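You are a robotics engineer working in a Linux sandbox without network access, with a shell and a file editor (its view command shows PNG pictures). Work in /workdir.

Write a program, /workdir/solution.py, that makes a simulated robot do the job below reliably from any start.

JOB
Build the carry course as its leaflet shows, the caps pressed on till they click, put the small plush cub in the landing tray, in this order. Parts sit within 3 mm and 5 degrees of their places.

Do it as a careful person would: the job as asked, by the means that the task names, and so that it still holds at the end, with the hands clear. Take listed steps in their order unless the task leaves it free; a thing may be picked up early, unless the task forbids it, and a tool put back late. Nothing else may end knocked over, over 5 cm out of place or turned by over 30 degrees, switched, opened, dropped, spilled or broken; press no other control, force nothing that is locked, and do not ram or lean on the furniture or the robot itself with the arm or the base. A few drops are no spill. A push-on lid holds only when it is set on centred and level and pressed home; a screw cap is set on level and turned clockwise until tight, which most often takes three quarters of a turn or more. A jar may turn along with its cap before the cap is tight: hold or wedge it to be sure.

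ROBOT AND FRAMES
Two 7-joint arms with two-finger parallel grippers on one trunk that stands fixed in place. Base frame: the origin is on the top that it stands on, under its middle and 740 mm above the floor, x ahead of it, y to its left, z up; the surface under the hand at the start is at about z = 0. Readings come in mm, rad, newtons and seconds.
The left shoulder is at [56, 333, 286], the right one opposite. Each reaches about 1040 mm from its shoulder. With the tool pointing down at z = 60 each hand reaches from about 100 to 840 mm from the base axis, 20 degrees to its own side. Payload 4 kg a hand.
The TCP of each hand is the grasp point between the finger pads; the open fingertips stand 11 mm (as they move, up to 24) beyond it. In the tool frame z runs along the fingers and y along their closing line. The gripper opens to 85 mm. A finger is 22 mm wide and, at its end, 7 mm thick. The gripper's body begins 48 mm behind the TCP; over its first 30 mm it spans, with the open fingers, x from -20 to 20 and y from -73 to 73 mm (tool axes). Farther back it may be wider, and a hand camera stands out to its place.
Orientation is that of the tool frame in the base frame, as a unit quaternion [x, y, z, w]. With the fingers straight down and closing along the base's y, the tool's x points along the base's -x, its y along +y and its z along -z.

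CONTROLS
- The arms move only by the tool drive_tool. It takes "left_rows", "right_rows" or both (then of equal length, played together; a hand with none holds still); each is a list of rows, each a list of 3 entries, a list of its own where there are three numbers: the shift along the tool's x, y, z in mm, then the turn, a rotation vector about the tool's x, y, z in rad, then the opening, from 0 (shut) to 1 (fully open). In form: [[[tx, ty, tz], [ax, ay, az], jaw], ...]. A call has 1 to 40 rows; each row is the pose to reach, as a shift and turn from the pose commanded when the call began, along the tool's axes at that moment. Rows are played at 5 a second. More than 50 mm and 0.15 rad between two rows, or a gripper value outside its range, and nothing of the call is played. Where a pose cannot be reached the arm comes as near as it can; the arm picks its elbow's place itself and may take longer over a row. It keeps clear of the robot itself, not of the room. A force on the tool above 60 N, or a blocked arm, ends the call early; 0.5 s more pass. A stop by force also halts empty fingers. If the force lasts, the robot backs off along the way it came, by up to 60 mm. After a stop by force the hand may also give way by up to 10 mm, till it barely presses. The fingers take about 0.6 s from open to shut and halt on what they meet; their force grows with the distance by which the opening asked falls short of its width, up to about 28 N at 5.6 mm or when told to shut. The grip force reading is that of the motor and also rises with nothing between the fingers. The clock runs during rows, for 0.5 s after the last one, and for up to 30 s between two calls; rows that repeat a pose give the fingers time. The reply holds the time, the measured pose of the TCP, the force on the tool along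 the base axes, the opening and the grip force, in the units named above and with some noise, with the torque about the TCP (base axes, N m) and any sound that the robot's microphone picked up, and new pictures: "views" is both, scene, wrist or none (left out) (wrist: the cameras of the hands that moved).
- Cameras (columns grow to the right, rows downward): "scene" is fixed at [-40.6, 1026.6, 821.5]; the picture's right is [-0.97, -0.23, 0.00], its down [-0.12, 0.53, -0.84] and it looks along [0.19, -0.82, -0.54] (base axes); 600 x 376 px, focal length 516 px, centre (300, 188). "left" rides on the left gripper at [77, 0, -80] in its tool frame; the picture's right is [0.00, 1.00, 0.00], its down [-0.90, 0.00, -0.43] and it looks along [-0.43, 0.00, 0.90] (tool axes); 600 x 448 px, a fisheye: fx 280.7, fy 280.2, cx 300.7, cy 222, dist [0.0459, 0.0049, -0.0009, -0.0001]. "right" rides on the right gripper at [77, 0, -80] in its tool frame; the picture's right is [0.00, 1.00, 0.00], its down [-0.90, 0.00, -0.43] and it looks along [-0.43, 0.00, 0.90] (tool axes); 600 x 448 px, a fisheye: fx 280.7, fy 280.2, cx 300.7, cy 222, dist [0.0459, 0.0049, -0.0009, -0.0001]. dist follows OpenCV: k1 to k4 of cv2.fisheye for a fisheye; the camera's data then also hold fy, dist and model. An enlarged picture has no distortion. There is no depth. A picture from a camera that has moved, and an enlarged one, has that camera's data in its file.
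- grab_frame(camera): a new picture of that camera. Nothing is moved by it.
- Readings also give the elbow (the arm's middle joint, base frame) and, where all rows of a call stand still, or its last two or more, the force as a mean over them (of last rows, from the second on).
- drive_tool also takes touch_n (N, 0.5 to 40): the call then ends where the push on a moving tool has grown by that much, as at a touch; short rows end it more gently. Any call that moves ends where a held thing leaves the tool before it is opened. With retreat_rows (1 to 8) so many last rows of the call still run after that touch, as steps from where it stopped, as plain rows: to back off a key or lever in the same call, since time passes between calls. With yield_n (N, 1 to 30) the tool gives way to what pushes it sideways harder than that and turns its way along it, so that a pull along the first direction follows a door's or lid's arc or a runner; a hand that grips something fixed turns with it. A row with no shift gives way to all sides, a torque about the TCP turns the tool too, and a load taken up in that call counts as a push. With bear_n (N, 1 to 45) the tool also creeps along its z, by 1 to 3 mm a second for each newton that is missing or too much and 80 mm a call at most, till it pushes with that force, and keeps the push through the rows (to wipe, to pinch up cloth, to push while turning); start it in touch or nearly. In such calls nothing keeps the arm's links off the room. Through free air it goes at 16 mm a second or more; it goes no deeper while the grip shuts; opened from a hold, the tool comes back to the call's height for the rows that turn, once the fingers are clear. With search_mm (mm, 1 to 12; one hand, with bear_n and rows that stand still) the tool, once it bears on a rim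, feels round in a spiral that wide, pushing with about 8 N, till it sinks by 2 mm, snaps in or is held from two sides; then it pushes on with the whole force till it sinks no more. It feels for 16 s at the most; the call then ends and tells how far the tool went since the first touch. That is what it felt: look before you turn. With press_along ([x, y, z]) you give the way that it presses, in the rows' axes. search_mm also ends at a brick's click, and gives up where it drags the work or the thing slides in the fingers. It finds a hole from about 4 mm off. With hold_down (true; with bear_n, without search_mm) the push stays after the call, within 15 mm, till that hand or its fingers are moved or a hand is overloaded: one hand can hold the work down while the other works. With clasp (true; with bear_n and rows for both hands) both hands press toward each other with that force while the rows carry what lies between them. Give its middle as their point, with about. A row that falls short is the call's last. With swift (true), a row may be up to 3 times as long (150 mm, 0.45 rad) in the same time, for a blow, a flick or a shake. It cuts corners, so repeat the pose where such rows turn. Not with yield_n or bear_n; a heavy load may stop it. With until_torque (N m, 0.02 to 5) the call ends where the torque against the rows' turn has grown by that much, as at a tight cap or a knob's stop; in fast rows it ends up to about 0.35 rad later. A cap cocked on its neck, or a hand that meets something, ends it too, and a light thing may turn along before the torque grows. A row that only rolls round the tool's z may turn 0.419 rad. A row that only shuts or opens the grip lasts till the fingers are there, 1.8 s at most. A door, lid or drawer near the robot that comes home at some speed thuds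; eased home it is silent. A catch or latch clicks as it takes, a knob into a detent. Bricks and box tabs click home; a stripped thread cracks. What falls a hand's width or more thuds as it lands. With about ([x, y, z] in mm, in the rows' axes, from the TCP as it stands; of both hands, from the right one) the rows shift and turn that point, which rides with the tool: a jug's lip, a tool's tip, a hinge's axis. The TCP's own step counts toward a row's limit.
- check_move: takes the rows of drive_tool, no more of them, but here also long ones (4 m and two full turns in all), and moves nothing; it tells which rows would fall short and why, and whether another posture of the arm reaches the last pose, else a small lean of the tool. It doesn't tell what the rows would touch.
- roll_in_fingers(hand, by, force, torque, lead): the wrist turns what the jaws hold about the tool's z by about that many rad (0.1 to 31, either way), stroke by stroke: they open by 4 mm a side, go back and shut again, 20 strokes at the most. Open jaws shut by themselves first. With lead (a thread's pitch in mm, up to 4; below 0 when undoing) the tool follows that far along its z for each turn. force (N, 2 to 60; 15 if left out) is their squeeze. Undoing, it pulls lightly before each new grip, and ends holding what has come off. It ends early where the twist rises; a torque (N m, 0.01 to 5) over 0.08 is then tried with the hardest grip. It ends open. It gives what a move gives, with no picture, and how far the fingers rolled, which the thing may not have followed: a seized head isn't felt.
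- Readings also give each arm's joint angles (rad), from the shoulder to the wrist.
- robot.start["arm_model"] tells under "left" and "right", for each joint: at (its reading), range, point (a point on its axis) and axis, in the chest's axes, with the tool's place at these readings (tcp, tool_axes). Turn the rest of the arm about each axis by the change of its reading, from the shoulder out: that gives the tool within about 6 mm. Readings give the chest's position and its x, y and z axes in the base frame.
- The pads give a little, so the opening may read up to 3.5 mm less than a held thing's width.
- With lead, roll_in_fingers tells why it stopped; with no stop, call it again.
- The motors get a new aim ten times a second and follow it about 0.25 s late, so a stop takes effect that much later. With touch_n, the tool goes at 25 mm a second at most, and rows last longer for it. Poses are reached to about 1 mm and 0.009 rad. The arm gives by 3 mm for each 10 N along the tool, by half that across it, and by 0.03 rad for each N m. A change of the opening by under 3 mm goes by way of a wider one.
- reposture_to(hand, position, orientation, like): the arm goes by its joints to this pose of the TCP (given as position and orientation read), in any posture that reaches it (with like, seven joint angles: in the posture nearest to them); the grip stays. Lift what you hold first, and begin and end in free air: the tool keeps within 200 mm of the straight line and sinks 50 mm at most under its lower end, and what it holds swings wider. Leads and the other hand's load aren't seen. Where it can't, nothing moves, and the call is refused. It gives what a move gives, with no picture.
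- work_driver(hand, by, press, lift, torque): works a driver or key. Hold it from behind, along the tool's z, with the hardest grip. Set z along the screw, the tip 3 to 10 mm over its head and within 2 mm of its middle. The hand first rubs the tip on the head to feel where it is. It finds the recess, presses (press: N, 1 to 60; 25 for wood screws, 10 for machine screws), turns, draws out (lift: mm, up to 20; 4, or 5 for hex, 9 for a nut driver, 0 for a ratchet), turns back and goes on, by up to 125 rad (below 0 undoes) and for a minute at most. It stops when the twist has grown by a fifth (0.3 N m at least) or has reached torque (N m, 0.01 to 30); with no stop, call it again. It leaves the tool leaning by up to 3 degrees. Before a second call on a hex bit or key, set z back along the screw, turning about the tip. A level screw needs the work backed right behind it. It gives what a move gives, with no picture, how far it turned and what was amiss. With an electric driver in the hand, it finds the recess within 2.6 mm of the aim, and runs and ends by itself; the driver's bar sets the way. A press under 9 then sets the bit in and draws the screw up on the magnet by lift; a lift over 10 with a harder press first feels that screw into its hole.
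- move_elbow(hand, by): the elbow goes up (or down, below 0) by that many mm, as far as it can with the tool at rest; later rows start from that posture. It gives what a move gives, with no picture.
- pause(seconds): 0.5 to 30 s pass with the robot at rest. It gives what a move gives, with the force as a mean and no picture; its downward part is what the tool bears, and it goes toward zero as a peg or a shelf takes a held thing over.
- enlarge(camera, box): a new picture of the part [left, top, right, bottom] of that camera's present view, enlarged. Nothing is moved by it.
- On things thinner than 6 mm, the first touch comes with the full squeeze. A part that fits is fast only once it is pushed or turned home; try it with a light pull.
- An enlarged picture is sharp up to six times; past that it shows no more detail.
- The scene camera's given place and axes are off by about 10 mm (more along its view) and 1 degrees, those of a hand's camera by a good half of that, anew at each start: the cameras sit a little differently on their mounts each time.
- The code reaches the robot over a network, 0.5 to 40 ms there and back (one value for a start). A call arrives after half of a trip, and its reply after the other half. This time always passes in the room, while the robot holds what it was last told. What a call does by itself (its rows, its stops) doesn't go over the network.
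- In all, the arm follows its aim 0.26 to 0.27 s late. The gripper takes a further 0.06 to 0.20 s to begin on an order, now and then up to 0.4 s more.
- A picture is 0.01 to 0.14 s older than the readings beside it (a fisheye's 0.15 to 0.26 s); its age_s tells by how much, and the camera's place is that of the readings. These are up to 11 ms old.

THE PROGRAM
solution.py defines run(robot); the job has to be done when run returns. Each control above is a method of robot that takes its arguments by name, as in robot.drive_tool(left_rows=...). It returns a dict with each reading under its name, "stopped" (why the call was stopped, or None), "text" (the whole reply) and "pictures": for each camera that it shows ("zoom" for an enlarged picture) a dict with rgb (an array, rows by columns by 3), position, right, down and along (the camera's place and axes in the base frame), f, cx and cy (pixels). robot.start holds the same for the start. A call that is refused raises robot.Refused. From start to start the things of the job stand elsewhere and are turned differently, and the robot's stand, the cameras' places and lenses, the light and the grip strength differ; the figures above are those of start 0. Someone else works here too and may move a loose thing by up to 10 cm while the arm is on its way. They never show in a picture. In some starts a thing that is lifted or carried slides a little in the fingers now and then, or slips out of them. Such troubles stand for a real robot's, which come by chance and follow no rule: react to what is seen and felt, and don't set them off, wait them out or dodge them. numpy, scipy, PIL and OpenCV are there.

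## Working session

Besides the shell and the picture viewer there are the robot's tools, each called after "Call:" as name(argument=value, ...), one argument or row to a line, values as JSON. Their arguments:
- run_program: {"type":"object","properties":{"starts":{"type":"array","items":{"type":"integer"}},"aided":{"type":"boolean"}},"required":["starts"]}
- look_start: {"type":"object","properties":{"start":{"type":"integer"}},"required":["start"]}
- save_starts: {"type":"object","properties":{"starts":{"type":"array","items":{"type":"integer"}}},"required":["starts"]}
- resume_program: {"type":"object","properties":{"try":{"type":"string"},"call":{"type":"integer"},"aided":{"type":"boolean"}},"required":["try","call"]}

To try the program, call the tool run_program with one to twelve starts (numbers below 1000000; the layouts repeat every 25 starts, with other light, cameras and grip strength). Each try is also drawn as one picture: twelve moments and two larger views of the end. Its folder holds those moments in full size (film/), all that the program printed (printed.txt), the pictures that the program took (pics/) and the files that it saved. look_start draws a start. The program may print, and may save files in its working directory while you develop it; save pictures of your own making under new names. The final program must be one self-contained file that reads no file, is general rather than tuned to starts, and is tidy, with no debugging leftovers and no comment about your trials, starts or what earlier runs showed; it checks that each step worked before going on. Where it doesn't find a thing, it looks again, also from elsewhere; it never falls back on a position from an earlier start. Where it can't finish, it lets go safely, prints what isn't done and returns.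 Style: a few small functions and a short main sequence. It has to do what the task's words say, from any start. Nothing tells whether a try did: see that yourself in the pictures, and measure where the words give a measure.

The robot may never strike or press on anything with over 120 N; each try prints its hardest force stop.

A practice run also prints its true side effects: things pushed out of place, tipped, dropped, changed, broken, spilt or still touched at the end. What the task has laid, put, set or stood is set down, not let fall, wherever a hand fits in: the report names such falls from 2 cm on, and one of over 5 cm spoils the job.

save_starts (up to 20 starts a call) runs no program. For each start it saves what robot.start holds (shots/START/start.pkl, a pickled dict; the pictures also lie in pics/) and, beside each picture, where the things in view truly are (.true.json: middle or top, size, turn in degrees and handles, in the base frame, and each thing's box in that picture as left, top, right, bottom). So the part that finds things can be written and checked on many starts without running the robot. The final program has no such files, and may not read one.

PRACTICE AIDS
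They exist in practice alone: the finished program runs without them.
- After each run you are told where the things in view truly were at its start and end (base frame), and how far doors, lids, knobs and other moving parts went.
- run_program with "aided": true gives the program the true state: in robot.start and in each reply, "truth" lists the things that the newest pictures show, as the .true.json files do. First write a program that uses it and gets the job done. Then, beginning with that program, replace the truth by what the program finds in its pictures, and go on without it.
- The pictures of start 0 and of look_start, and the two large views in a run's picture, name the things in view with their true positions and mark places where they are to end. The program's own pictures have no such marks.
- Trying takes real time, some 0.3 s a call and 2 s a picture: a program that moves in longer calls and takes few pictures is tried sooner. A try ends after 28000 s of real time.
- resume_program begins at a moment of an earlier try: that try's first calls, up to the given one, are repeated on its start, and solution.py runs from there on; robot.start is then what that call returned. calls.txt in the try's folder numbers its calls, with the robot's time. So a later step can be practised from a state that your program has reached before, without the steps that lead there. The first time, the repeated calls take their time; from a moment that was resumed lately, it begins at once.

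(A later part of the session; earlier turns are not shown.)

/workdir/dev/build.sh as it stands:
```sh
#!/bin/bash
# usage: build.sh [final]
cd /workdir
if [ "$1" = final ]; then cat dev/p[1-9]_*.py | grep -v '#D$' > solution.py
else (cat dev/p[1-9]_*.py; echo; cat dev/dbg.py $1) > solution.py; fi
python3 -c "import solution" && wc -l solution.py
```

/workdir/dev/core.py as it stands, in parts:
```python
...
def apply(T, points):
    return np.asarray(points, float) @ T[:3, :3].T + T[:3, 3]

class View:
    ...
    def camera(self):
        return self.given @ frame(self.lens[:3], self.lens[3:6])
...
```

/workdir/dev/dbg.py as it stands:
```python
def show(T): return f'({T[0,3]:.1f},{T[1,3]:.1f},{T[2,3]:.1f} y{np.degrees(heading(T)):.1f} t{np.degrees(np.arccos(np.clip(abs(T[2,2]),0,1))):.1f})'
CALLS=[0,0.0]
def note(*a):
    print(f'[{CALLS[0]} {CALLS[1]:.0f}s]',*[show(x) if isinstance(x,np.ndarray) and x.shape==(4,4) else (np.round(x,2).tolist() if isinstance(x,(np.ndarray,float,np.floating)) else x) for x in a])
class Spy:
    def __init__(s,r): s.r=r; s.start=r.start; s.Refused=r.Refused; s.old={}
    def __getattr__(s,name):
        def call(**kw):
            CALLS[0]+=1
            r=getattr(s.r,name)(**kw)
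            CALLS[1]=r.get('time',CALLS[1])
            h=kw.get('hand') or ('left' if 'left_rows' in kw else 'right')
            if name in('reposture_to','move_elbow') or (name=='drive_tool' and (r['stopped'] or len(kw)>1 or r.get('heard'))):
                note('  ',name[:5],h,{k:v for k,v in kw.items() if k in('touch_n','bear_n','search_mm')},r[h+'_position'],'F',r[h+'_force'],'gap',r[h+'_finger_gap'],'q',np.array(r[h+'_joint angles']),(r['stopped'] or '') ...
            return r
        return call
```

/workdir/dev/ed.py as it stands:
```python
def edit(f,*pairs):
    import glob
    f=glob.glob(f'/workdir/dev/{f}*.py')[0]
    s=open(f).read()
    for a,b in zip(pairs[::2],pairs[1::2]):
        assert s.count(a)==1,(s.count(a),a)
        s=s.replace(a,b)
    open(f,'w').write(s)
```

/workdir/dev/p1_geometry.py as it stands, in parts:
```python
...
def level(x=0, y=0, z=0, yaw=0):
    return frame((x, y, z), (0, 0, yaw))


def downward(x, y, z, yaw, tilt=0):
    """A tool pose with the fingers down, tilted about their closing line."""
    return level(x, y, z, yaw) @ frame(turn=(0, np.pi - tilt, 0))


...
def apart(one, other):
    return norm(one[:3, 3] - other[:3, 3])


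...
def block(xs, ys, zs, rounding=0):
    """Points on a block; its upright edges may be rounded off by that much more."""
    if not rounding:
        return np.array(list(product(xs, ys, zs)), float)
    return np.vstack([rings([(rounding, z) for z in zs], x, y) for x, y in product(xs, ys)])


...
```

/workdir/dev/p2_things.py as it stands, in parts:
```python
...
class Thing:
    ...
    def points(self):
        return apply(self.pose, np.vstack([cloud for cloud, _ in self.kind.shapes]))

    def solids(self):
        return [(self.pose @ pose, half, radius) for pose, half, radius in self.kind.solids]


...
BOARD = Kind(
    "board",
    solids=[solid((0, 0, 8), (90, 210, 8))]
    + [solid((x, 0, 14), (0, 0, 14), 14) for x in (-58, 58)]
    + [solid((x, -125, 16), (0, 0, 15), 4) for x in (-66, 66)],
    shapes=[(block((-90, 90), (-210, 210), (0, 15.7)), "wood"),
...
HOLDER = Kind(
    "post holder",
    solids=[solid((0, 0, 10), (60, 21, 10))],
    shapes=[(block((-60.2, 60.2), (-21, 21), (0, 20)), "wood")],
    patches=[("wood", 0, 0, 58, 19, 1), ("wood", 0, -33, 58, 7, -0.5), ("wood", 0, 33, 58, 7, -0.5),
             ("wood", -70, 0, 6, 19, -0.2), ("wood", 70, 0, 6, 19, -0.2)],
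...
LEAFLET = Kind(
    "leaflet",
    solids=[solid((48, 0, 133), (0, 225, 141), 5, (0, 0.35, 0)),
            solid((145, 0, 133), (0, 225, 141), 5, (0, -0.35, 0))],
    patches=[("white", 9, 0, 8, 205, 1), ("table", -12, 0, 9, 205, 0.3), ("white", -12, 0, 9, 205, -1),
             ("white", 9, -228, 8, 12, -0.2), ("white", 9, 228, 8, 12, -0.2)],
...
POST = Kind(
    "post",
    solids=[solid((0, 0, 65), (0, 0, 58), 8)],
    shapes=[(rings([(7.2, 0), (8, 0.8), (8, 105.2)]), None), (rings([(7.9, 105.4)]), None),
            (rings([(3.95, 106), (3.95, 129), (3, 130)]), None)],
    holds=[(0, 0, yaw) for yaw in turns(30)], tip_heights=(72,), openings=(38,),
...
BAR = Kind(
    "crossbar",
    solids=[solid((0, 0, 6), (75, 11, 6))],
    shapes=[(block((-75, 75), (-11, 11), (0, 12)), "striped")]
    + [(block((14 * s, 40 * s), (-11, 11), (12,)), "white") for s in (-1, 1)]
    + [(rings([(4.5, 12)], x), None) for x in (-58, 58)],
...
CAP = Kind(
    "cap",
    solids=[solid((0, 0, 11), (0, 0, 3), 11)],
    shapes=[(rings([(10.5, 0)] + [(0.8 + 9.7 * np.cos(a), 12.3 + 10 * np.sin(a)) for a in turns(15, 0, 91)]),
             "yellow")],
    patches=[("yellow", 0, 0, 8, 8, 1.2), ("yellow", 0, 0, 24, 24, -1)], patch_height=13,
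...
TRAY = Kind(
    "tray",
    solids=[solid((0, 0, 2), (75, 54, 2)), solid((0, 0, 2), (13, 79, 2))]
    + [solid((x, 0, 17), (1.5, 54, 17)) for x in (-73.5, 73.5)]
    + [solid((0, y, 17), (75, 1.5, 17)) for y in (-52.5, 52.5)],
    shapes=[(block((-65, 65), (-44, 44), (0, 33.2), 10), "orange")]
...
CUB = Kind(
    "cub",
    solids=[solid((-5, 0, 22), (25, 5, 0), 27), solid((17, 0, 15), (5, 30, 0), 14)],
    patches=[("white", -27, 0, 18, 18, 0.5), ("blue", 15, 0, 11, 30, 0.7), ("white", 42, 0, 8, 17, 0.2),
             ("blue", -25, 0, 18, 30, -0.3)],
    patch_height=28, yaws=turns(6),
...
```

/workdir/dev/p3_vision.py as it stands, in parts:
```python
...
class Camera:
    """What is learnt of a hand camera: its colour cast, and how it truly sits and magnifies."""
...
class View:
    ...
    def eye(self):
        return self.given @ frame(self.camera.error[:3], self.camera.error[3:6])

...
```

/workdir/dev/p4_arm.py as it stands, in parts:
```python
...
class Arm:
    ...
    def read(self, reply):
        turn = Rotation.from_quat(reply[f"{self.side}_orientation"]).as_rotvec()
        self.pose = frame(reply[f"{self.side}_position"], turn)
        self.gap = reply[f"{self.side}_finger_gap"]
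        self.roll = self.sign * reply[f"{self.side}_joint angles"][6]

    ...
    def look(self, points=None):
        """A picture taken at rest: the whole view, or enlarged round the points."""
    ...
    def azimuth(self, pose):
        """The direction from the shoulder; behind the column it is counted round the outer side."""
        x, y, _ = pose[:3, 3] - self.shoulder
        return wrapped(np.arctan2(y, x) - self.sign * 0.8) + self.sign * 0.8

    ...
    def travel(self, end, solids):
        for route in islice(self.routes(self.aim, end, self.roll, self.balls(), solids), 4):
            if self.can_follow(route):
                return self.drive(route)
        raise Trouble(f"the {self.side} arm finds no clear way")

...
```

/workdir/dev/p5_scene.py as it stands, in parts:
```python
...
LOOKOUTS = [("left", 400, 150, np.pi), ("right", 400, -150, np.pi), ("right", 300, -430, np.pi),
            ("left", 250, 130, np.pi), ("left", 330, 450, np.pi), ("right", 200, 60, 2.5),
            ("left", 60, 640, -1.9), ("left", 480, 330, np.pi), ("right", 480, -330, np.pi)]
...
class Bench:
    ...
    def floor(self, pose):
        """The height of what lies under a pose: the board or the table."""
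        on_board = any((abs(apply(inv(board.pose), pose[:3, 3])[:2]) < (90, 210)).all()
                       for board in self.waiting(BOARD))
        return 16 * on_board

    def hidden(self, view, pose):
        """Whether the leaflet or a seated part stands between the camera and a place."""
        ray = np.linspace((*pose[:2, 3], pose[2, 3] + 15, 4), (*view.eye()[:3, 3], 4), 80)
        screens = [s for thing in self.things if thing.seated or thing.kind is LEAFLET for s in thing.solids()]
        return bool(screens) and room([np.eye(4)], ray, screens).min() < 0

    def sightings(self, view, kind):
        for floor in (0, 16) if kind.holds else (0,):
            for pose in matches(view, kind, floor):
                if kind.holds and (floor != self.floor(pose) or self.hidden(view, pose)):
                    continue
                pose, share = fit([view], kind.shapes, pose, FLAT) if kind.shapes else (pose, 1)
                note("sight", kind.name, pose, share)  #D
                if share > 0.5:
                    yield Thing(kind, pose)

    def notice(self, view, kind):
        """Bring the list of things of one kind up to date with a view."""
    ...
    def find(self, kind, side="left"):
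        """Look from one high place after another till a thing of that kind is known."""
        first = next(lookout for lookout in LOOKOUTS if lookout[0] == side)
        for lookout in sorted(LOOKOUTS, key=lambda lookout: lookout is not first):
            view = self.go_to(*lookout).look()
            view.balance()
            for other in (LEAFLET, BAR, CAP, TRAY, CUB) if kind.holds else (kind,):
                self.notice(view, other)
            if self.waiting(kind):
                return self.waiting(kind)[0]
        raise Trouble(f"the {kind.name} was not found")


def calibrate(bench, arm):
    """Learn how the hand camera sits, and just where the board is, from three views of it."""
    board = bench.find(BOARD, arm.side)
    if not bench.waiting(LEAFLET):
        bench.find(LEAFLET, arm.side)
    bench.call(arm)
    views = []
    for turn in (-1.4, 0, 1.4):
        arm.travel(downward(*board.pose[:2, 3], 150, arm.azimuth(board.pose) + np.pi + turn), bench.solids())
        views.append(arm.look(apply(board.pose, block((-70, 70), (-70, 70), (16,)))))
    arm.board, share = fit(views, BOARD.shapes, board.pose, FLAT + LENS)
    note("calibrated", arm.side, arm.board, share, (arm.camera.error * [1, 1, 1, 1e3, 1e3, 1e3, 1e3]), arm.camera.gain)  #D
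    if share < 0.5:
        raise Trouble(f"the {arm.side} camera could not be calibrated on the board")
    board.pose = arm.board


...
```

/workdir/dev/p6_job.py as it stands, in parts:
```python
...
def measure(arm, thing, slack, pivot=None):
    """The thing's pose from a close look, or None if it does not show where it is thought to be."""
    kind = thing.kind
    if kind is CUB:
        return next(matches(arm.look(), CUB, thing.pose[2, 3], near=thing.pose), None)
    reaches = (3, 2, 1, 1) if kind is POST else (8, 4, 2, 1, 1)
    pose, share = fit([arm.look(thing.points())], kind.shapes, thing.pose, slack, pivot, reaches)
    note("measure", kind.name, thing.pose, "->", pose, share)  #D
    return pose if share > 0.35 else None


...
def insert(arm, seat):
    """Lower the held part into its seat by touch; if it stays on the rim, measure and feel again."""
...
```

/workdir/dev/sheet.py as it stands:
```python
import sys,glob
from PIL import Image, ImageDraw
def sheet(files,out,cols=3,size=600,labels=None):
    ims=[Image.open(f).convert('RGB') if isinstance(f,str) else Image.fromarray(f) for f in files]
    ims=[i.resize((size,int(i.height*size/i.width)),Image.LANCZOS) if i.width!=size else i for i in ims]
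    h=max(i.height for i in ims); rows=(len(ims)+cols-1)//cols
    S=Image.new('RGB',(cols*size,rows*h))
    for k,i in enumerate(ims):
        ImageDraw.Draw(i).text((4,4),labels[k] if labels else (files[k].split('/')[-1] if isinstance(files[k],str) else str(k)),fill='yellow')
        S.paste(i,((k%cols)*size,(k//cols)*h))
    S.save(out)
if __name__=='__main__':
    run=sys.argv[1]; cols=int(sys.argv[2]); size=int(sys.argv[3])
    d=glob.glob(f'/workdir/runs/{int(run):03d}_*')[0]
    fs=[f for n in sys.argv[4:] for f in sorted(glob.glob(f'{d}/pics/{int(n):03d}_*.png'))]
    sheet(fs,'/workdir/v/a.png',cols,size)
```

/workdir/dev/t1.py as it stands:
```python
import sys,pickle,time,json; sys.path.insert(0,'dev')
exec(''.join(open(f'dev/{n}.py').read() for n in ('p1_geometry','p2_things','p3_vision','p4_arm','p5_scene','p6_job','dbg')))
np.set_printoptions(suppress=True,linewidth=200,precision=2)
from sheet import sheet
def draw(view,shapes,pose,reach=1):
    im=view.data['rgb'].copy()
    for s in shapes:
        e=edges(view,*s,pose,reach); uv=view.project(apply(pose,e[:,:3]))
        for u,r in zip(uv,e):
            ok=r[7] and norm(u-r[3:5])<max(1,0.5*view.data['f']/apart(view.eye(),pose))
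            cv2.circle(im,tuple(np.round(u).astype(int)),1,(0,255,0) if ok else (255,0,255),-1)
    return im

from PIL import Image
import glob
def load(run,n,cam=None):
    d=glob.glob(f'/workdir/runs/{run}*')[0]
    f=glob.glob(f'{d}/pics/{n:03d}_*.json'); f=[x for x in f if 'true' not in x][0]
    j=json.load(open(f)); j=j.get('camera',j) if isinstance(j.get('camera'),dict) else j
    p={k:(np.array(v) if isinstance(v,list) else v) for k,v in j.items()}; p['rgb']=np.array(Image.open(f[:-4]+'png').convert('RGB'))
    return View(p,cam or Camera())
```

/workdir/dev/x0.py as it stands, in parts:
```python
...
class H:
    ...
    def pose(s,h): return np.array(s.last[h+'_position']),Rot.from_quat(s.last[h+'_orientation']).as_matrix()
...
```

View /workdir/runs/008_start1/film.png

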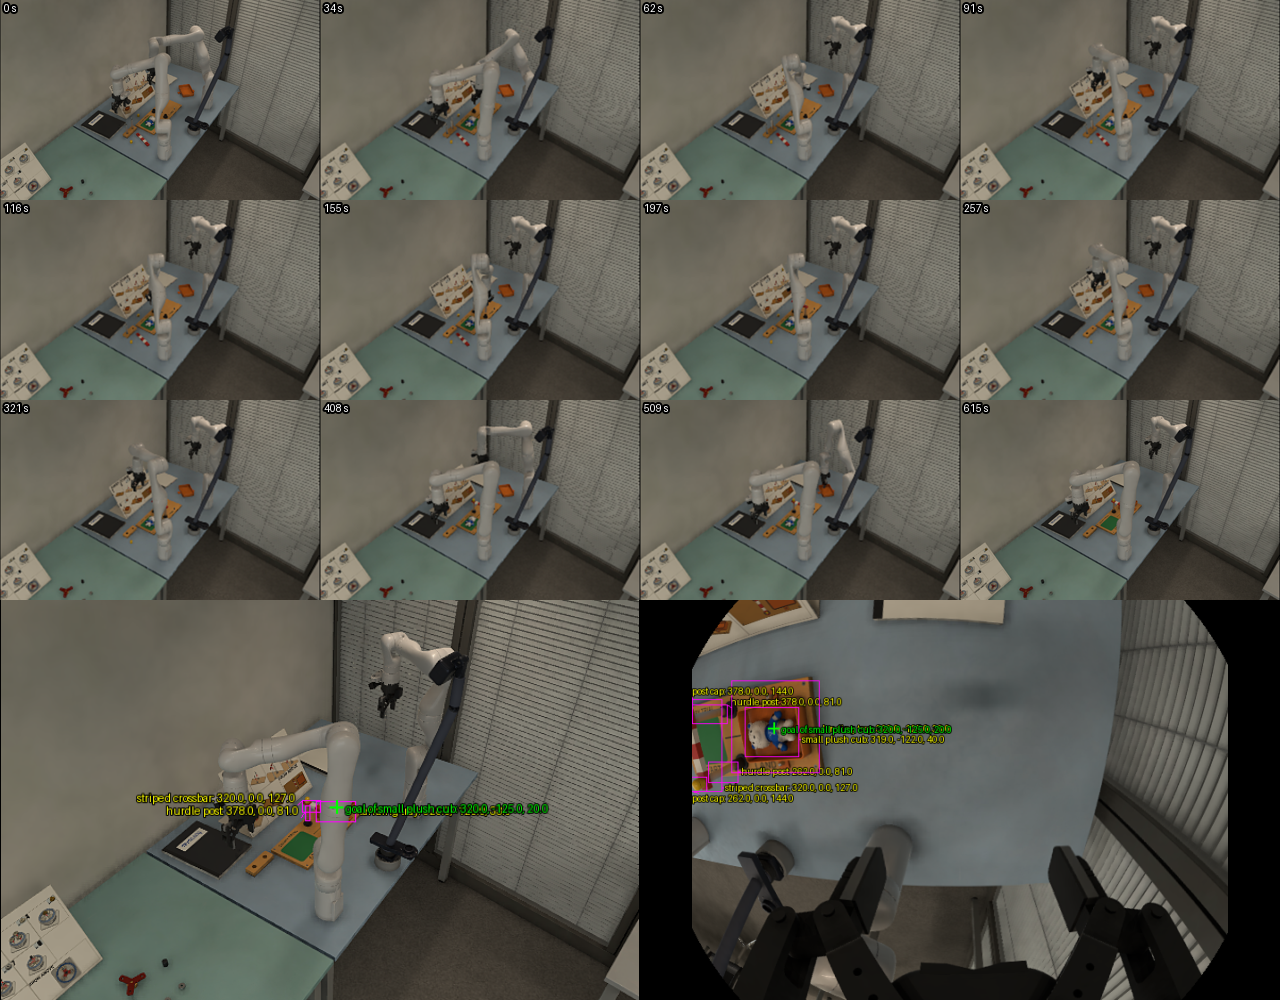

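```bash
cd /workdir && python3 - <<'E'
import sys; sys.path.insert(0,'dev')
from ed import edit
edit('p5_','''    views = []
    for turn in (-1.4, 0, 1.4):
        arm.travel(downward(*board.pose[:2, 3], 150, arm.azimuth(board.pose) + np.pi + turn), bench.solids())
        views.append(arm.look(apply(board.pose, block((-70, 70), (-70, 70), (16,)))))
''','''    views = [arm.look(board.points())]
    for along, height, turn in ((-110, 170, -1.5), (0, 100, 0), (70, 200, 1.5)):
        spot = board.pose @ level(y=along * arm.sign)
        arm.travel(downward(*spot[:2, 3], height, arm.azimuth(spot) + np.pi + turn * arm.sign), bench.solids())
        views.append(arm.look(apply(spot, block((-90, 90), (-90, 90), (16,)))))
''','from three views of it','from four views of it',
'''            for other in (LEAFLET, BAR, CAP, TRAY, CUB) if kind.holds else (kind,):
                self.notice(view, other)
''','''            for other in (LEAFLET, BAR, CAP, TRAY, CUB) if kind.holds else (kind,):
                if other is not LEAFLET or lookout in LOOKOUTS[:2]:
                    self.notice(view, other)
''','''                if kind.holds and (floor != self.floor(pose) or self.hidden(view, pose)):
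''','''                if kind.holds and (floor != self.floor(pose) or self.hidden(view, pose)
                                   or apart(view.eye(), pose) > (540 if kind in (TRAY, CUB) else 750)):
''')
edit('p6_','share > 0.35','share > 0.12')
s=open('dev/dbg.py').read()
s=s.replace("CALLS=[0,0.0]","CALLS=[0,0.0,0]").replace("{CALLS[0]} {CALLS[1]:.0f}s]","{CALLS[0]} {CALLS[1]:.0f}s]").replace("            r=getattr(s.r,name)(**kw)\n","            r=getattr(s.r,name)(**kw)\n")
s=s.replace("(np.round(x,2).tolist()","(np.round(np.array(x,float),2).tolist()").replace("name in('reposture_to','move_elbow') or ","").replace("(r['stopped'] or '')[:110]","(r['stopped'] or '')[11:80]").replace(",'q',np.array(r[h+'_joint angles'])","")
s+='''
import pickle as _pk
FITS=[]
_fit=fit
def fit(views,shapes,guess,slack,pivot=None,reaches=(8,4,2,1,1)):
    e0=views[0].camera.error.copy()
    out=_fit(views,shapes,guess,slack,pivot,reaches)
    if all('dist' not in v.data for v in views) and isinstance(CALLS[0],int) and CALLS[0]:
        kind=[k.name for k in (BOARD,HOLDER,POST,BAR,CAP,TRAY) if k.shapes is shapes]
        FITS.append(dict(call=CALLS[0],kind=kind and kind[0],pics=[{**v.data,'rgb':cv2.imencode('.jpg',v.data['rgb'],[1,97,cv2.IMWRITE_JPEG_SAMPLING_FACTOR,cv2.IMWRITE_JPEG_SAMPLING_FACTOR_444])[1]} for v in views],gain=views[0].camera.gain,error=e0,guess=guess,slack=slack,pivot=pivot,out=out))
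        _pk.dump(FITS,open('fits.pkl','wb'))
    return out
'''
open('dev/dbg.py','w').write(s)
E
cat >> dev/t1.py <<'E'
KINDS={k.name:k for k in (BOARD,HOLDER,POST,BAR,CAP,TRAY)}
def fits(run):
    out=[]
    for d in sorted(glob.glob(f'/workdir/runs/{run}*/fits.pkl')):
        for e in pickle.load(open(d,'rb')):
            c=Camera(); c.gain=e['gain']; c.error=e['error'].copy(); e['cam']=c; e['run']=d.split('/')[-2]
            e['views']=lambda e=e,c=c:[View({**p,'rgb':cv2.imdecode(p['rgb'],1)},c) for p in e['pics']]
            out.append(e)
    return out
E
dev/build.sh
```

```text
946 solution.py
```

Call:
run_program(
  starts=[0,2,4,6],
)

```text
start 0: the program ran to its end; ended at 475 s after 319 calls; force stops 0; side effects: plush cub is still touched; picture: runs/009_start0/film.png
truly, at the start (base frame, mm): hurdle post middle [400.0, 322.0, 69.0], turned -90.0 degrees; hurdle post middle [400.0, 258.0, 69.0], turned -90.0 degrees; striped crossbar middle [83.0, 141.0, 6.0], turned -121.0 degrees; landing tray middle [283.0, -396.0, 17.0], turned -175.0 degrees; post cap middle [297.0, 323.0, 11.0], turned -62.0 degrees; post cap middle [449.0, 68.0, 11.0], turned 142.0 degrees; small plush cub middle [320.0, 122.0, 36.0]; landing tray top [283.0, -396.0, 4.0], turned -175.0 degrees; course leaflet middle [601.0, -17.0, 133.0], turned -91.0 degrees; black lab book middle [630.0, 340.0, 7.0], turned -87.0 degrees
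truly, at the end (base frame, mm): hurdle post middle [262.0, 0.0, 81.0], turned -120.0 degrees; hurdle post middle [378.0, 0.0, 81.0], turned -58.0 degrees; striped crossbar middle [320.0, 0.0, 127.0], turned 90.0 degrees; landing tray middle [320.0, -125.0, 33.0], turned 90.0 degrees; post cap middle [262.0, 0.0, 144.0], turned -71.0 degrees; post cap middle [378.0, 0.0, 144.0], turned -147.0 degrees; small plush cub middle [405.0, 126.0, 344.0]; landing tray top [320.0, -125.0, 20.0], turned -90.0 degrees; course leaflet middle [601.0, -17.0, 133.0], turned -91.0 degrees
 [355.2, -387.8, 30.8] F [-0.1, 0.0, 0.1] gap 26.6  
[259 370s] measure tray (282.9,-395.7,0.0 y5.9 t0.0) -> (282.8,-395.7,0.0 y5.8 t0.0) 0.46
[260 371s] gripped (355.2,-387.9,31.1 y-84.0 t0.1) 2.8 -0.69
[265 378s] measure tray (319.9,-124.4,59.1 y-89.8 t0.1) -> (319.4,-124.5,59.6 y-89.6 t1.4) 0.48
[266 379s] entry (322.2,-198.8,45.4 y-180.0 t1.3) (321.9,-198.6,67.5 y180.0 t1.4)
[267 380s]    drive right {'touch_n': 3} [322.6, -198.8, 63.5] F [0.9, -0.1, -0.9] gap 2.8 row 1 (right hand): the force on the tool changed by as much as was a 
[270 382s] measure tray (321.7,-124.5,45.2 y-90.0 t0.1) -> (321.5,-124.5,45.1 y-90.1 t0.2) 0.49
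[271 383s] entry (322.3,-199.1,44.8 y-179.9 t1.6) (322.7,-199.3,65.5 y179.9 t1.4)
[272 384s]    drive right {'touch_n': 3} [323.7, -199.0, 64.6] F [0.2, 0.8, -0.3] gap 2.8 row 1 (right hand): the force on the tool changed by as much as was a 
[273 389s]    drive right {'bear_n': 10, 'search_mm': 3} [322.0, -202.6, 49.1] F [-2.0, -1.5, -0.6] gap 2.8 row 3 (right hand): it sank and bears again, or is held from two side 
[276 391s] measure tray (323.1,-124.8,46.8 y-90.2 t0.5) -> (322.8,-124.8,47.0 y-90.1 t0.7) 0.49
[277 392s] entry (322.2,-198.9,44.5 y-179.9 t1.8) (322.7,-199.1,67.0 y-179.7 t1.9)
[278 394s]    drive right {'touch_n': 3} [322.8, -199.3, 49.0] F [-1.6, 1.0, -1.1] gap 2.8 row 2 (right hand): the force on the tool changed by as much as was a 
[279 411s]    drive right {'bear_n': 10, 'search_mm': 3} [322.0, -200.0, 46.3] F [-0.8, 6.8, 7.3] gap 3.6  
[283 416s] measure tray (321.1,-124.8,16.0 y-89.9 t0.0) -> (320.9,-125.0,17.8 y-89.5 t1.9) 0.38
[283 416s] seated (320.9,-125.0,17.8 y-89.5 t1.9)
[291 430s] sight leaflet (504.0,-18.0,0.0 y-2.0 t0.0) 1
[291 430s] sight cub (321.0,126.0,16.0 y96.0 t0.0) 1
[291 430s] offers [('right', 7, np.float64(19.2)), ('left', 6, np.float64(18.7))]
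[292 430s] chosen left 18.66 (321.8,118.0,45.0 y-84.0 t0.0) (319.4,-116.8,49.0 y89.7 t0.0) 85
[300 444s]    drive left {'touch_n': 4} [318.1, 118.2, 46.6] F [-0.1, 0.7, -0.6] gap 85.1  
[301 446s] gripped (318.5,118.6,46.9 y-84.0 t0.2) 7.8 -0.28
[308 461s]    drive left {'touch_n': 7} [320.3, -117.3, 48.4] F [0.3, -1.4, 2.6] gap 7.8  
[312 466s] seated (297.0,-108.0,20.0 y84.0 t0.0)
the cub does not sit in its place; trying again
[319 475s] sight leaflet (504.0,-18.0,0.0 y-2.0 t0.0) 1
[319 475s] sight cub (270.0,21.0,16.0 y162.0 t0.0) 1
[319 475s] offers [('right', 0, None), ('left', 0, None)]
Stopped: no hand can get at the cub. Not done: cub

start 2: the program ran to its end; ended at 405 s after 295 calls; force stops 0; side effects: none; picture: runs/009_start2/film.png
truly, at the start (base frame, mm): hurdle post middle [400.0, 322.0, 69.0], turned -90.0 degrees; hurdle post middle [400.0, 258.0, 69.0], turned -90.0 degrees; striped crossbar middle [67.0, 163.0, 6.0], turned 151.0 degrees; landing tray middle [356.0, -364.0, 17.0], turned -113.0 degrees; post cap middle [443.0, 108.0, 11.0], turned 143.0 degrees; post cap middle [243.0, 402.0, 11.0], turned 64.0 degrees; small plush cub middle [320.0, 122.0, 36.0]; landing tray top [356.0, -364.0, 4.0], turned -113.0 degrees; course leaflet middle [598.0, -18.0, 133.0], turned -93.0 degrees; black lab book middle [630.0, 340.0, 7.0], turned -87.0 degrees
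truly, at the end (base frame, mm): hurdle post middle [262.0, 0.0, 81.0], turned -119.0 degrees; hurdle post middle [378.0, 0.0, 81.0], turned -60.0 degrees; striped crossbar middle [320.0, 0.0, 127.0], turned 90.0 degrees; landing tray middle [320.0, -125.0, 33.0], turned -90.0 degrees; post cap middle [378.0, 0.0, 144.0], turned 143.0 degrees; post cap middle [262.0, 0.0, 144.0], turned 32.0 degrees; small plush cub middle [319.0, -124.0, 40.0]; landing tray top [320.0, -125.0, 20.0], turned -90.0 degrees
.0 y96.0 t0.0) 1
[220 300s] offers [('right', 25, np.float64(2.9)), ('left', 22, np.float64(4.8))]
[221 300s] chosen right 2.9 (331.7,-432.3,33.0 y157.8 t0.0) (321.7,-197.6,49.0 y-179.7 t0.0) 26
[226 307s] measure tray (359.5,-364.2,0.0 y67.8 t0.0) -> (356.7,-362.8,0.0 y68.0 t0.0) 0.39
[231 314s]    drive right {'touch_n': 4} [327.9, -431.0, 32.6] F [0.4, -0.2, 0.1] gap 26.4  
[233 315s] measure tray (356.7,-362.8,0.0 y68.0 t0.0) -> (356.3,-362.2,0.0 y68.2 t0.0) 0.32
[234 316s] gripped (328.2,-431.0,32.9 y157.7 t0.1) 2.6 0.78
[239 322s] measure tray (320.3,-122.7,59.9 y90.8 t0.1) -> (320.9,-122.4,61.1 y90.4 t1.3) 0.44
[243 326s] entry (321.9,-198.4,47.7 y-179.8 t1.3) (321.8,-199.2,69.1 y-179.8 t1.2)
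[244 327s]    drive right {'touch_n': 3} [322.5, -198.8, 66.9] F [-0.2, -0.4, 0.1] gap 2.6 row 1 (right hand): the force on the tool changed by as much as was a 
[247 329s] measure tray (319.7,-124.0,46.2 y90.5 t0.1) -> (320.1,-123.8,46.7 y90.4 t0.3) 0.38
[250 332s] entry (321.9,-198.7,46.7 y-179.8 t1.5) (322.3,-198.6,69.8 y-179.8 t1.6)
[251 333s]    drive right {'touch_n': 3} [322.3, -198.7, 66.7] F [-0.5, 0.9, -1.1] gap 2.6 row 1 (right hand): the force on the tool changed by as much as was a 
[252 337s]    drive right {'bear_n': 10, 'search_mm': 3} [322.7, -201.9, 52.3] F [-1.5, -0.6, 2.2] gap 2.6 row 3 (right hand): it sank and bears again, or is held from two side 
[255 340s] measure tray (321.4,-123.8,44.8 y90.5 t0.2) -> (321.9,-123.6,44.4 y90.3 t0.6) 0.37
[259 344s] entry (322.2,-199.0,47.1 y-179.6 t2.0) (322.1,-198.5,68.5 y-179.7 t2.1)
[260 345s]    drive right {'touch_n': 3} [320.9, -198.6, 49.0] F [-0.4, -0.7, -1.0] gap 2.6 row 2 (right hand): the force on the tool changed by as much as was a 
[264 349s] measure tray (321.3,-124.1,16.0 y90.3 t0.0) -> (320.6,-123.7,16.2 y90.4 t0.2) 0.36
[264 349s] seated (320.6,-123.7,16.2 y90.4 t0.2)
[272 363s] sight leaflet (501.0,-15.0,0.0 y-4.0 t0.0) 1
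[272 363s] sight cub (321.0,126.0,16.0 y96.0 t0.0) 1
[272 363s] offers [('right', 7, np.float64(19.2)), ('left', 6, np.float64(18.6))]
[273 363s] chosen left 18.58 (321.8,118.0,45.0 y-84.0 t0.0) (319.4,-116.8,49.0 y89.8 t0.0) 85
[280 375s]    drive left {'touch_n': 4} [318.6, 119.1, 45.5] F [-0.2, -0.2, -0.8] gap 84.8  
[281 377s] gripped (318.7,118.9,47.0 y-84.0 t0.3) 8.5 -0.05
[287 392s]    drive left {'touch_n': 7} [318.9, -118.2, 49.3] F [0.2, -0.8, 3.0] gap 8.1  
[291 397s] seated (315.0,-126.0,20.0 y-84.0 t0.0)
The course is built and the cub lies in the tray.

start 4: the program ran to its end; ended at 143 s after 101 calls; force stops 0; side effects: hurdle post0 is still touched; picture: runs/009_start4/film.png
truly, at the start (base frame, mm): hurdle post middle [400.0, 322.0, 69.0], turned -90.0 degrees; hurdle post middle [400.0, 258.0, 69.0], turned -90.0 degrees; striped crossbar middle [257.0, 326.0, 6.0], turned 88.0 degrees; landing tray middle [300.0, -400.0, 17.0], turned 81.0 degrees; post cap middle [449.0, 292.0, 11.0], turned -12.0 degrees; post cap middle [402.0, 386.0, 11.0], turned 167.0 degrees; small plush cub middle [320.0, 122.0, 36.0]; landing tray top [300.0, -400.0, 4.0], turned 81.0 degrees; black lab book middle [630.0, 340.0, 7.0], turned -87.0 degrees; course leaflet middle [612.0, -20.0, 133.0], turned -88.0 degrees
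truly, at the end (base frame, mm): hurdle post middle [265.0, -6.0, 104.0], turned -139.0 degrees; hurdle post middle [378.0, 0.0, 81.0], turned -60.0 degrees; striped crossbar middle [257.0, 326.0, 6.0], turned 88.0 degrees; landing tray middle [300.0, -400.0, 17.0], turned 81.0 degrees; post cap middle [449.0, 292.0, 11.0], turned -12.0 degrees; post cap middle [402.0, 386.0, 11.0], turned 167.0 degrees; small plush cub middle [320.0, 122.0, 36.0]; landing tray top [300.0, -400.0, 4.0], turned 81.0 degrees; course leaflet middle [612.0, -20.0, 133.0], turned -88.0 degrees
 (331.8,-37.4,0.0 y0.4 t0.0) 0.18
[31 54s] sight board (331.9,-61.4,0.0 y0.3 t0.0) 0.17
[46 73s] calibrated left (320.0,0.3,0.0 y-0.3 t0.0) 0.85 [2.27, 4.49, -8.56, -8.96, -11.63, 4.68, -2.32] [1.26, 1.33, 1.42]
[51 80s] sight post holder (400.6,294.6,0.0 y90.0 t0.0) 0.76
[53 81s] sight leaflet (516.0,-30.0,0.0 y2.0 t0.0) 1
[53 81s] sight crossbar (258.7,327.4,0.0 y177.1 t0.0) 0.88
[53 81s] sight cap (450.6,292.9,0.0 y-4.9 t0.0) 0.9
[53 81s] sight cap (404.0,387.1,0.0 y-1.2 t0.0) 1.0
[53 81s] sight cub (321.0,126.0,16.0 y96.0 t0.0) 1
[53 81s] offers [('right', 46, np.float64(1.8)), ('left', 59, np.float64(0.6))]
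[54 81s] chosen left 0.57 (400.6,262.6,100.0 y90.0 t0.0) (378.0,0.0,112.0 y119.7 t0.0) 38
[59 91s] measure post (400.6,262.6,4.0 y90.0 t0.0) -> (400.0,262.4,4.0 y95.5 t0.0) 0.45
[62 96s]    drive left {'touch_n': 4} [400.7, 263.4, 99.1] F [0.3, 0.2, 0.3] gap 38.1  
[64 97s] measure post (400.0,262.4,4.0 y90.0 t0.0) -> (399.8,261.9,4.0 y97.2 t0.0) 0.28
[65 98s] gripped (400.6,263.2,99.1 y90.0 t0.2) 15.8 -0.79
[70 104s] measure post (377.7,0.9,64.5 y119.6 t0.1) -> (378.9,-1.9,63.8 y119.6 t0.8) 0.8
[71 106s] entry (376.3,3.0,112.0 y119.6 t0.7) (376.1,2.8,139.0 y119.5 t0.6)
[72 108s]    drive left {'touch_n': 3} [376.1, 3.2, 111.1] F [-0.6, 0.5, 0.5] gap 15.8 row 2 (left hand): the force on the tool changed by as much as was as 
[76 112s] measure post (378.0,0.0,16.0 y119.7 t0.0) -> (377.9,0.0,15.1 y119.7 t0.0) 0.76
[76 112s] seated (377.9,0.0,15.1 y119.7 t0.0)
[81 118s] sight leaflet (516.0,-30.0,0.0 y2.0 t0.0) 1
[81 118s] sight crossbar (258.7,327.4,0.0 y177.2 t0.0) 0.88
[81 118s] sight cap (450.4,293.0,0.0 y-3.2 t0.0) 0.86
[81 118s] sight cap (404.1,387.3,0.0 y2.2 t0.0) 1.0
[81 118s] sight cub (321.0,126.0,16.0 y96.0 t0.0) 1
[81 118s] offers [('right', 27, np.float64(2.6)), ('left', 60, np.float64(0.6))]
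[82 118s] chosen left 0.57 (400.6,326.6,100.0 y180.0 t0.0) (262.0,0.5,112.0 y119.7 t0.0) 38
[87 126s] measure post (400.6,326.6,4.0 y90.0 t0.0) -> (400.0,326.9,4.0 y88.2 t0.0) 0.25
[92 134s]    drive left {'touch_n': 4} [400.6, 328.0, 97.8] F [-0.8, 0.0, 0.0] gap 38.6  
[94 135s] measure post (400.0,326.9,4.0 y90.0 t0.0) -> (400.4,326.3,4.0 y85.3 t0.0) 0.25
[95 136s] gripped (400.9,324.9,98.0 y-180.0 t0.7) 16.0 1.35
[100 142s] measure post (263.2,-3.7,75.2 y29.6 t0.7) -> (262.1,-3.3,69.8 y29.6 t2.9) 0.4
the left arm did not get through: None; trying again
Stopped: the left arm did not get through: None. Not done: post, crossbar, cap, cap, tray, cub

start 6: the program ran to its end; ended at 413 s after 288 calls; force stops 0; side effects: none; picture: runs/009_start6/film.png
truly, at the start (base frame, mm): hurdle post middle [400.0, 322.0, 69.0], turned -90.0 degrees; hurdle post middle [400.0, 258.0, 69.0], turned -90.0 degrees; striped crossbar middle [230.0, 329.0, 6.0], turned -174.0 degrees; landing tray middle [282.0, -353.0, 17.0], turned -170.0 degrees; post cap middle [324.0, 256.0, 11.0], turned 72.0 degrees; post cap middle [361.0, 401.0, 11.0], turned -53.0 degrees; small plush cub middle [320.0, 122.0, 36.0]; landing tray top [282.0, -353.0, 4.0], turned -170.0 degrees; course leaflet middle [578.0, -33.0, 133.0], turned -97.0 degrees; black lab book middle [630.0, 340.0, 7.0], turned -87.0 degrees
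truly, at the end (base frame, mm): hurdle post middle [262.0, 0.0, 81.0], turned -120.0 degrees; hurdle post middle [378.0, 0.0, 81.0], turned -60.0 degrees; striped crossbar middle [320.0, 0.0, 127.0], turned 90.0 degrees; landing tray middle [320.0, -125.0, 33.0], turned 90.0 degrees; post cap middle [378.0, 0.0, 144.0], turned -11.0 degrees; post cap middle [262.0, 0.0, 144.0], turned 6.0 degrees; small plush cub middle [320.0, -123.0, 40.0]; landing tray top [320.0, -125.0, 20.0], turned -90.0 degrees
2] F [-0.2, -0.2, 0.6] gap 36.1  
[210 296s] measure cap (360.8,401.8,0.0 y0.2 t0.0) -> (360.7,402.0,0.0 y4.0 t0.0) 0.38
[211 297s] gripped (361.0,400.8,28.5 y120.3 t0.3) 20.7 0.32
[216 303s] measure cap (263.4,-2.0,173.0 y59.6 t0.2) -> (266.1,-1.9,176.0 y59.6 t0.4) 0.39
[220 308s] entry (261.4,0.2,158.6 y179.9 t0.6) (261.5,0.6,175.7 y179.7 t0.7)
[221 309s]    drive left {'touch_n': 3} [262.4, 0.9, 162.0] F [0.5, -0.3, 0.9] gap 20.7 row 2 (left hand): the force on the tool changed by as much as was as snap
[225 313s] measure cap (262.8,0.0,133.0 y59.9 t0.0) -> (262.7,0.2,135.1 y59.9 t0.0) 0.71
[225 313s] seated (262.7,0.2,135.1 y59.9 t0.0)
[232 326s] sight leaflet (483.0,-18.0,0.0 y-6.0 t0.0) 1
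[232 326s] sight tray (283.5,-354.8,0.0 y10.9 t0.0) 0.45
[232 326s] sight tray (283.8,-354.7,0.0 y10.6 t0.0) 0.52
[232 326s] sight cub (318.0,126.0,16.0 y96.0 t0.0) 1
[232 326s] offers [('right', 24, np.float64(2.8)), ('left', 18, np.float64(4.4))]
[233 326s] chosen right 2.85 (356.0,-341.2,33.0 y-79.4 t0.0) (320.4,-198.8,49.0 y-179.8 t0.0) 26
[238 335s] measure tray (283.8,-354.7,0.0 y10.6 t0.0) -> (281.9,-354.0,0.0 y10.6 t0.0) 0.39
[240 338s]    drive right {'touch_n': 4} [354.0, -340.2, 33.6] F [-0.1, -0.4, -0.7] gap 26.0  
[242 340s] measure tray (281.9,-354.0,0.0 y10.6 t0.0) -> (281.8,-353.8,0.0 y10.8 t0.0) 0.43
[243 341s] gripped (354.2,-340.3,33.9 y-79.4 t0.2) 3.1 0.17
[248 348s] measure tray (319.7,-125.7,60.7 y-89.6 t0.2) -> (319.2,-126.2,59.9 y-89.8 t1.0) 0.49
[249 349s] entry (321.4,-198.8,49.4 y-179.9 t1.0) (321.2,-198.9,71.1 y-179.9 t1.0)
[250 351s]    drive right {'touch_n': 3} [321.3, -198.9, 50.3] F [0.0, 0.1, -1.0] gap 3.1 row 2 (right hand): the force on the tool changed by as much as was a 
[254 355s] measure tray (320.2,-125.3,16.0 y-89.8 t0.0) -> (320.1,-126.1,17.8 y-89.7 t1.1) 0.31
[254 355s] seated (320.1,-126.1,17.8 y-89.7 t1.1)
[262 369s] sight leaflet (483.0,-21.0,0.0 y-8.0 t0.0) 1
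[262 369s] sight cub (324.0,126.0,16.0 y96.0 t0.0) 1
[262 369s] offers [('right', 6, np.float64(19.1)), ('left', 6, np.float64(18.8))]
[263 369s] chosen left 18.83 (324.8,118.0,45.0 y-84.0 t0.0) (320.5,-117.1,49.0 y89.9 t0.0) 85
[273 384s]    drive left {'touch_n': 4} [317.5, 118.7, 45.2] F [0.2, 0.0, 0.6] gap 85.3  
[274 387s] gripped (318.0,119.1,45.3 y-83.8 t0.3) 8.8 -0.72
[280 400s]    drive left {'touch_n': 7} [320.4, -119.0, 48.3] F [0.2, 0.1, 3.0] gap 8.4  
[284 405s] seated (315.0,-126.0,20.0 y-84.0 t0.0)
The course is built and the cub lies in the tray.
```

```bash
cd /workdir; grep -h "calibrated\|holder" runs/009*/printed.txt | cut -c1-200; grep -h "cap.*->\|gripped\|entry\|drive" runs/009_start2/printed.txt | cut -c1-150 | sed -n 12,50p; ls runs/009_start0/pics | grep png | tail -8; ls -la runs/009*/fits.pkl; ls runs/009_start4/pics | grep png | tr '\n' ' '
```

```text
[24 39s] calibrated right (320.8,0.2,0.0 y0.1 t0.0) 0.9 [-1.88, 2.18, 2.43, -0.86, -0.36, 1.74, -4.26] [1.09, 1.13, 1.21]
[46 73s] calibrated left (320.0,0.2,0.0 y-0.3 t0.0) 0.88 [2.8, -2.79, -5.1, 4.32, -0.67, 4.63, -2.65] [0.92, 0.93, 0.98]
[51 80s] sight post holder (400.7,294.6,0.0 y89.6 t0.0) 0.76
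[25 40s] calibrated right (320.6,0.9,0.0 y0.3 t0.0) 0.88 [-1.66, -5.05, -6.21, 7.47, 11.25, -6.49, -3.95] [1.34, 1.43, 1.47]
[47 73s] calibrated left (319.8,0.2,0.0 y-0.2 t0.0) 0.87 [1.04, -4.6, 4.93, -3.27, -2.61, 7.71, -1.38] [1.17, 1.23, 1.26]
[52 80s] sight post holder (399.8,291.3,0.0 y89.9 t0.0) 0.78
[24 40s] calibrated right (320.8,0.1,0.0 y-0.1 t0.0) 0.89 [9.61, 5.37, -5.55, 2.98, -2.89, 6.0, -2.31] [1.45, 1.54, 1.62]
[46 73s] calibrated left (320.0,0.3,0.0 y-0.3 t0.0) 0.85 [2.27, 4.49, -8.56, -8.96, -11.63, 4.68, -2.32] [1.26, 1.33, 1.42]
[51 80s] sight post holder (400.6,294.6,0.0 y90.0 t0.0) 0.76
[24 40s] calibrated right (319.8,-0.3,0.0 y0.2 t0.0) 0.89 [-1.31, -0.09, 0.83, -10.56, 5.82, 3.13, -3.7] [1.32, 1.47, 1.58]
[46 73s] calibrated left (320.8,-0.1,0.0 y-0.1 t0.0) 0.84 [-0.75, 2.68, 3.46, 9.77, 0.66, 1.97, -1.98] [1.14, 1.24, 1.34]
[51 80s] sight post holder (400.8,294.6,0.0 y89.8 t0.0) 0.76
[136 188s] gripped (66.0,160.0,28.1 y-118.6 t12.2) 21.9 0.84
[143 197s] entry (317.7,-0.1,149.0 y-179.8 t12.1) (318.1,-0.3,177.4 y-179.9 t12.2)
[144 199s]    drive right {'touch_n': 3} [317.4, -0.6, 148.9] F [0.2, -1.0, 0.1] gap 21.9 row 2 (right hand): the force on the tool changed by as much
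[161 225s] measure cap (442.7,108.5,0.0 y0.3 t0.0) -> (441.8,108.3,0.0 y-1.4 t0.0) 0.81
[164 230s]    drive left {'touch_n': 4} [438.9, 108.4, 30.5] F [0.8, -0.5, -0.4] gap 37.1  
[166 231s] measure cap (441.8,108.3,0.0 y0.3 t0.0) -> (442.1,108.6,0.0 y2.5 t0.0) 0.51
[167 232s] gripped (439.0,108.2,30.6 y-179.7 t11.7) 20.8 0.34
[172 237s] measure cap (376.7,1.1,171.8 y-0.1 t0.1) -> (378.3,1.1,174.2 y-0.2 t1.7) 0.35
[174 239s] entry (373.9,0.2,161.5 y179.8 t10.2) (374.2,-0.1,177.5 y179.8 t10.2)
[175 241s]    drive left {'touch_n': 3} [374.3, 0.5, 164.1] F [0.2, -0.1, -0.4] gap 20.8 row 2 (left hand): the force on the tool changed by as much a
[179 245s] measure cap (377.8,0.0,133.0 y-0.2 t0.0) -> (377.5,0.8,135.6 y-0.2 t0.0) 0.71
[190 259s] measure cap (244.4,403.9,0.0 y4.8 t0.0) -> (241.5,401.8,0.0 y6.9 t0.0) 0.66
[192 263s]    drive left {'touch_n': 4} [244.0, 403.9, 31.6] F [0.4, 1.1, -0.2] gap 36.7  
[194 264s] measure cap (241.5,401.8,0.0 y4.8 t0.0) -> (242.0,402.3,0.0 y6.5 t0.0) 0.43
[195 265s] gripped (244.2,403.9,31.6 y-145.2 t11.7) 20.8 -0.04
[200 272s] measure cap (260.3,1.3,172.9 y-30.1 t0.2) -> (263.8,1.9,176.2 y-30.2 t1.0) 0.61
[202 275s] entry (261.2,0.4,161.4 y180.0 t11.6) (261.6,0.0,178.5 y180.0 t11.5)
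[203 276s]    drive left {'touch_n': 3} [261.9, -0.6, 177.0] F [-0.1, 0.4, 0.7] gap 20.8 row 1 (left hand): the force on the tool changed by as much a
[206 278s] measure cap (261.4,0.9,158.2 y-30.1 t0.6) -> (261.3,0.5,158.4 y-30.0 t3.5) 0.66
[207 279s] entry (259.8,0.1,161.3 y179.8 t8.6) (259.6,0.2,178.8 y179.9 t8.9)
[208 280s]    drive left {'touch_n': 3} [259.6, 0.0, 176.2] F [0.1, 0.0, 0.4] gap 20.5 row 1 (left hand): the force on the tool changed by as much as 
[209 282s]    drive left {'bear_n': 10, 'search_mm': 3} [258.6, 0.6, 164.9] F [1.2, -0.2, 1.2] gap 20.7 row 3 (left hand): it sank and bears again, or
[213 286s] measure cap (261.8,0.4,133.0 y-30.2 t0.0) -> (261.8,0.2,135.2 y-30.2 t0.0) 0.63
[231 314s]    drive right {'touch_n': 4} [327.9, -431.0, 32.6] F [0.4, -0.2, 0.1] gap 26.4  
[234 316s] gripped (328.2,-431.0,32.9 y157.7 t0.1) 2.6 0.78
[243 326s] entry (321.9,-198.4,47.7 y-179.8 t1.3) (321.8,-199.2,69.1 y-179.8 t1.2)
[244 327s]    drive right {'touch_n': 3} [322.5, -198.8, 66.9] F [-0.2, -0.4, 0.1] gap 2.6 row 1 (right hand): the force on the tool changed by as muc
[250 332s] entry (321.9,-198.7,46.7 y-179.8 t1.5) (322.3,-198.6,69.8 y-179.8 t1.6)
[251 333s]    drive right {'touch_n': 3} [322.3, -198.7, 66.7] F [-0.5, 0.9, -1.1] gap 2.6 row 1 (right hand): the force on the tool changed by as muc
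[252 337s]    drive right {'bear_n': 10, 'search_mm': 3} [322.7, -201.9, 52.3] F [-1.5, -0.6, 2.2] gap 2.6 row 3 (right hand): it sank and bears again
[259 344s] entry (322.2,-199.0,47.1 y-179.6 t2.0) (322.1,-198.5,68.5 y-179.7 t2.1)
[260 345s]    drive right {'touch_n': 3} [320.9, -198.6, 49.0] F [-0.4, -0.7, -1.0] gap 2.6 row 2 (right hand): the force on the tool changed by as mu
[280 375s]    drive left {'touch_n': 4} [318.6, 119.1, 45.5] F [-0.2, -0.2, -0.8] gap 84.8  
[281 377s] gripped (318.7,118.9,47.0 y-84.0 t0.3) 8.5 -0.05
[287 392s]    drive left {'touch_n': 7} [318.9, -118.2, 49.3] F [0.2, -0.8, 3.0] gap 8.1  
304_zoom.png
309_zoom.png
315_zoom.png
323_zoom.png
331_left.png
338_left.png
354_left.png
361_left.png
-rw-r--r-- 1 agent agent 4368273 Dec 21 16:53 runs/009_start0/fits.pkl
-rw-r--r-- 1 agent agent 3987958 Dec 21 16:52 runs/009_start2/fits.pkl
-rw-r--r-- 1 agent agent 1730696 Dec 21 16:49 runs/009_start4/fits.pkl
-rw-r--r-- 1 agent agent 3756356 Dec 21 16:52 runs/009_start6/fits.pkl
000_left.png 000_right.png 000_scene.png 009_right.png 011_right.png 014_zoom.png 020_zoom.png 025_zoom.png 029_zoom.png 039_left.png 041_zoom.png 047_zoom.png 052_zoom.png 057_zoom.png 063_left.png 065_left.png 073_zoom.png 079_zoom.png 086_zoom.png 093_zoom.png 099_left.png 106_zoom.png 114_zoom.png 121_zoom.png 
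```

```bash
cd /workdir && python3 - <<'E'
import sys,glob; sys.path.insert(0,'dev')
from sheet import sheet
f=lambda r,ns:[glob.glob(f'runs/{r}/pics/{n:03d}_*.png')[0] for n in ns]
l=lambda r:[x for x in sorted(glob.glob(f'runs/{r}/pics/*.png'))]
sheet(f('009_start0',(338,354,361))+[l('009_start2')[-2],l('009_start2')[-1],l('009_start6')[-1]]+f('009_start4',(106,114,121)),'v/a.png',3,560)
E
```

```text
(no output)
```

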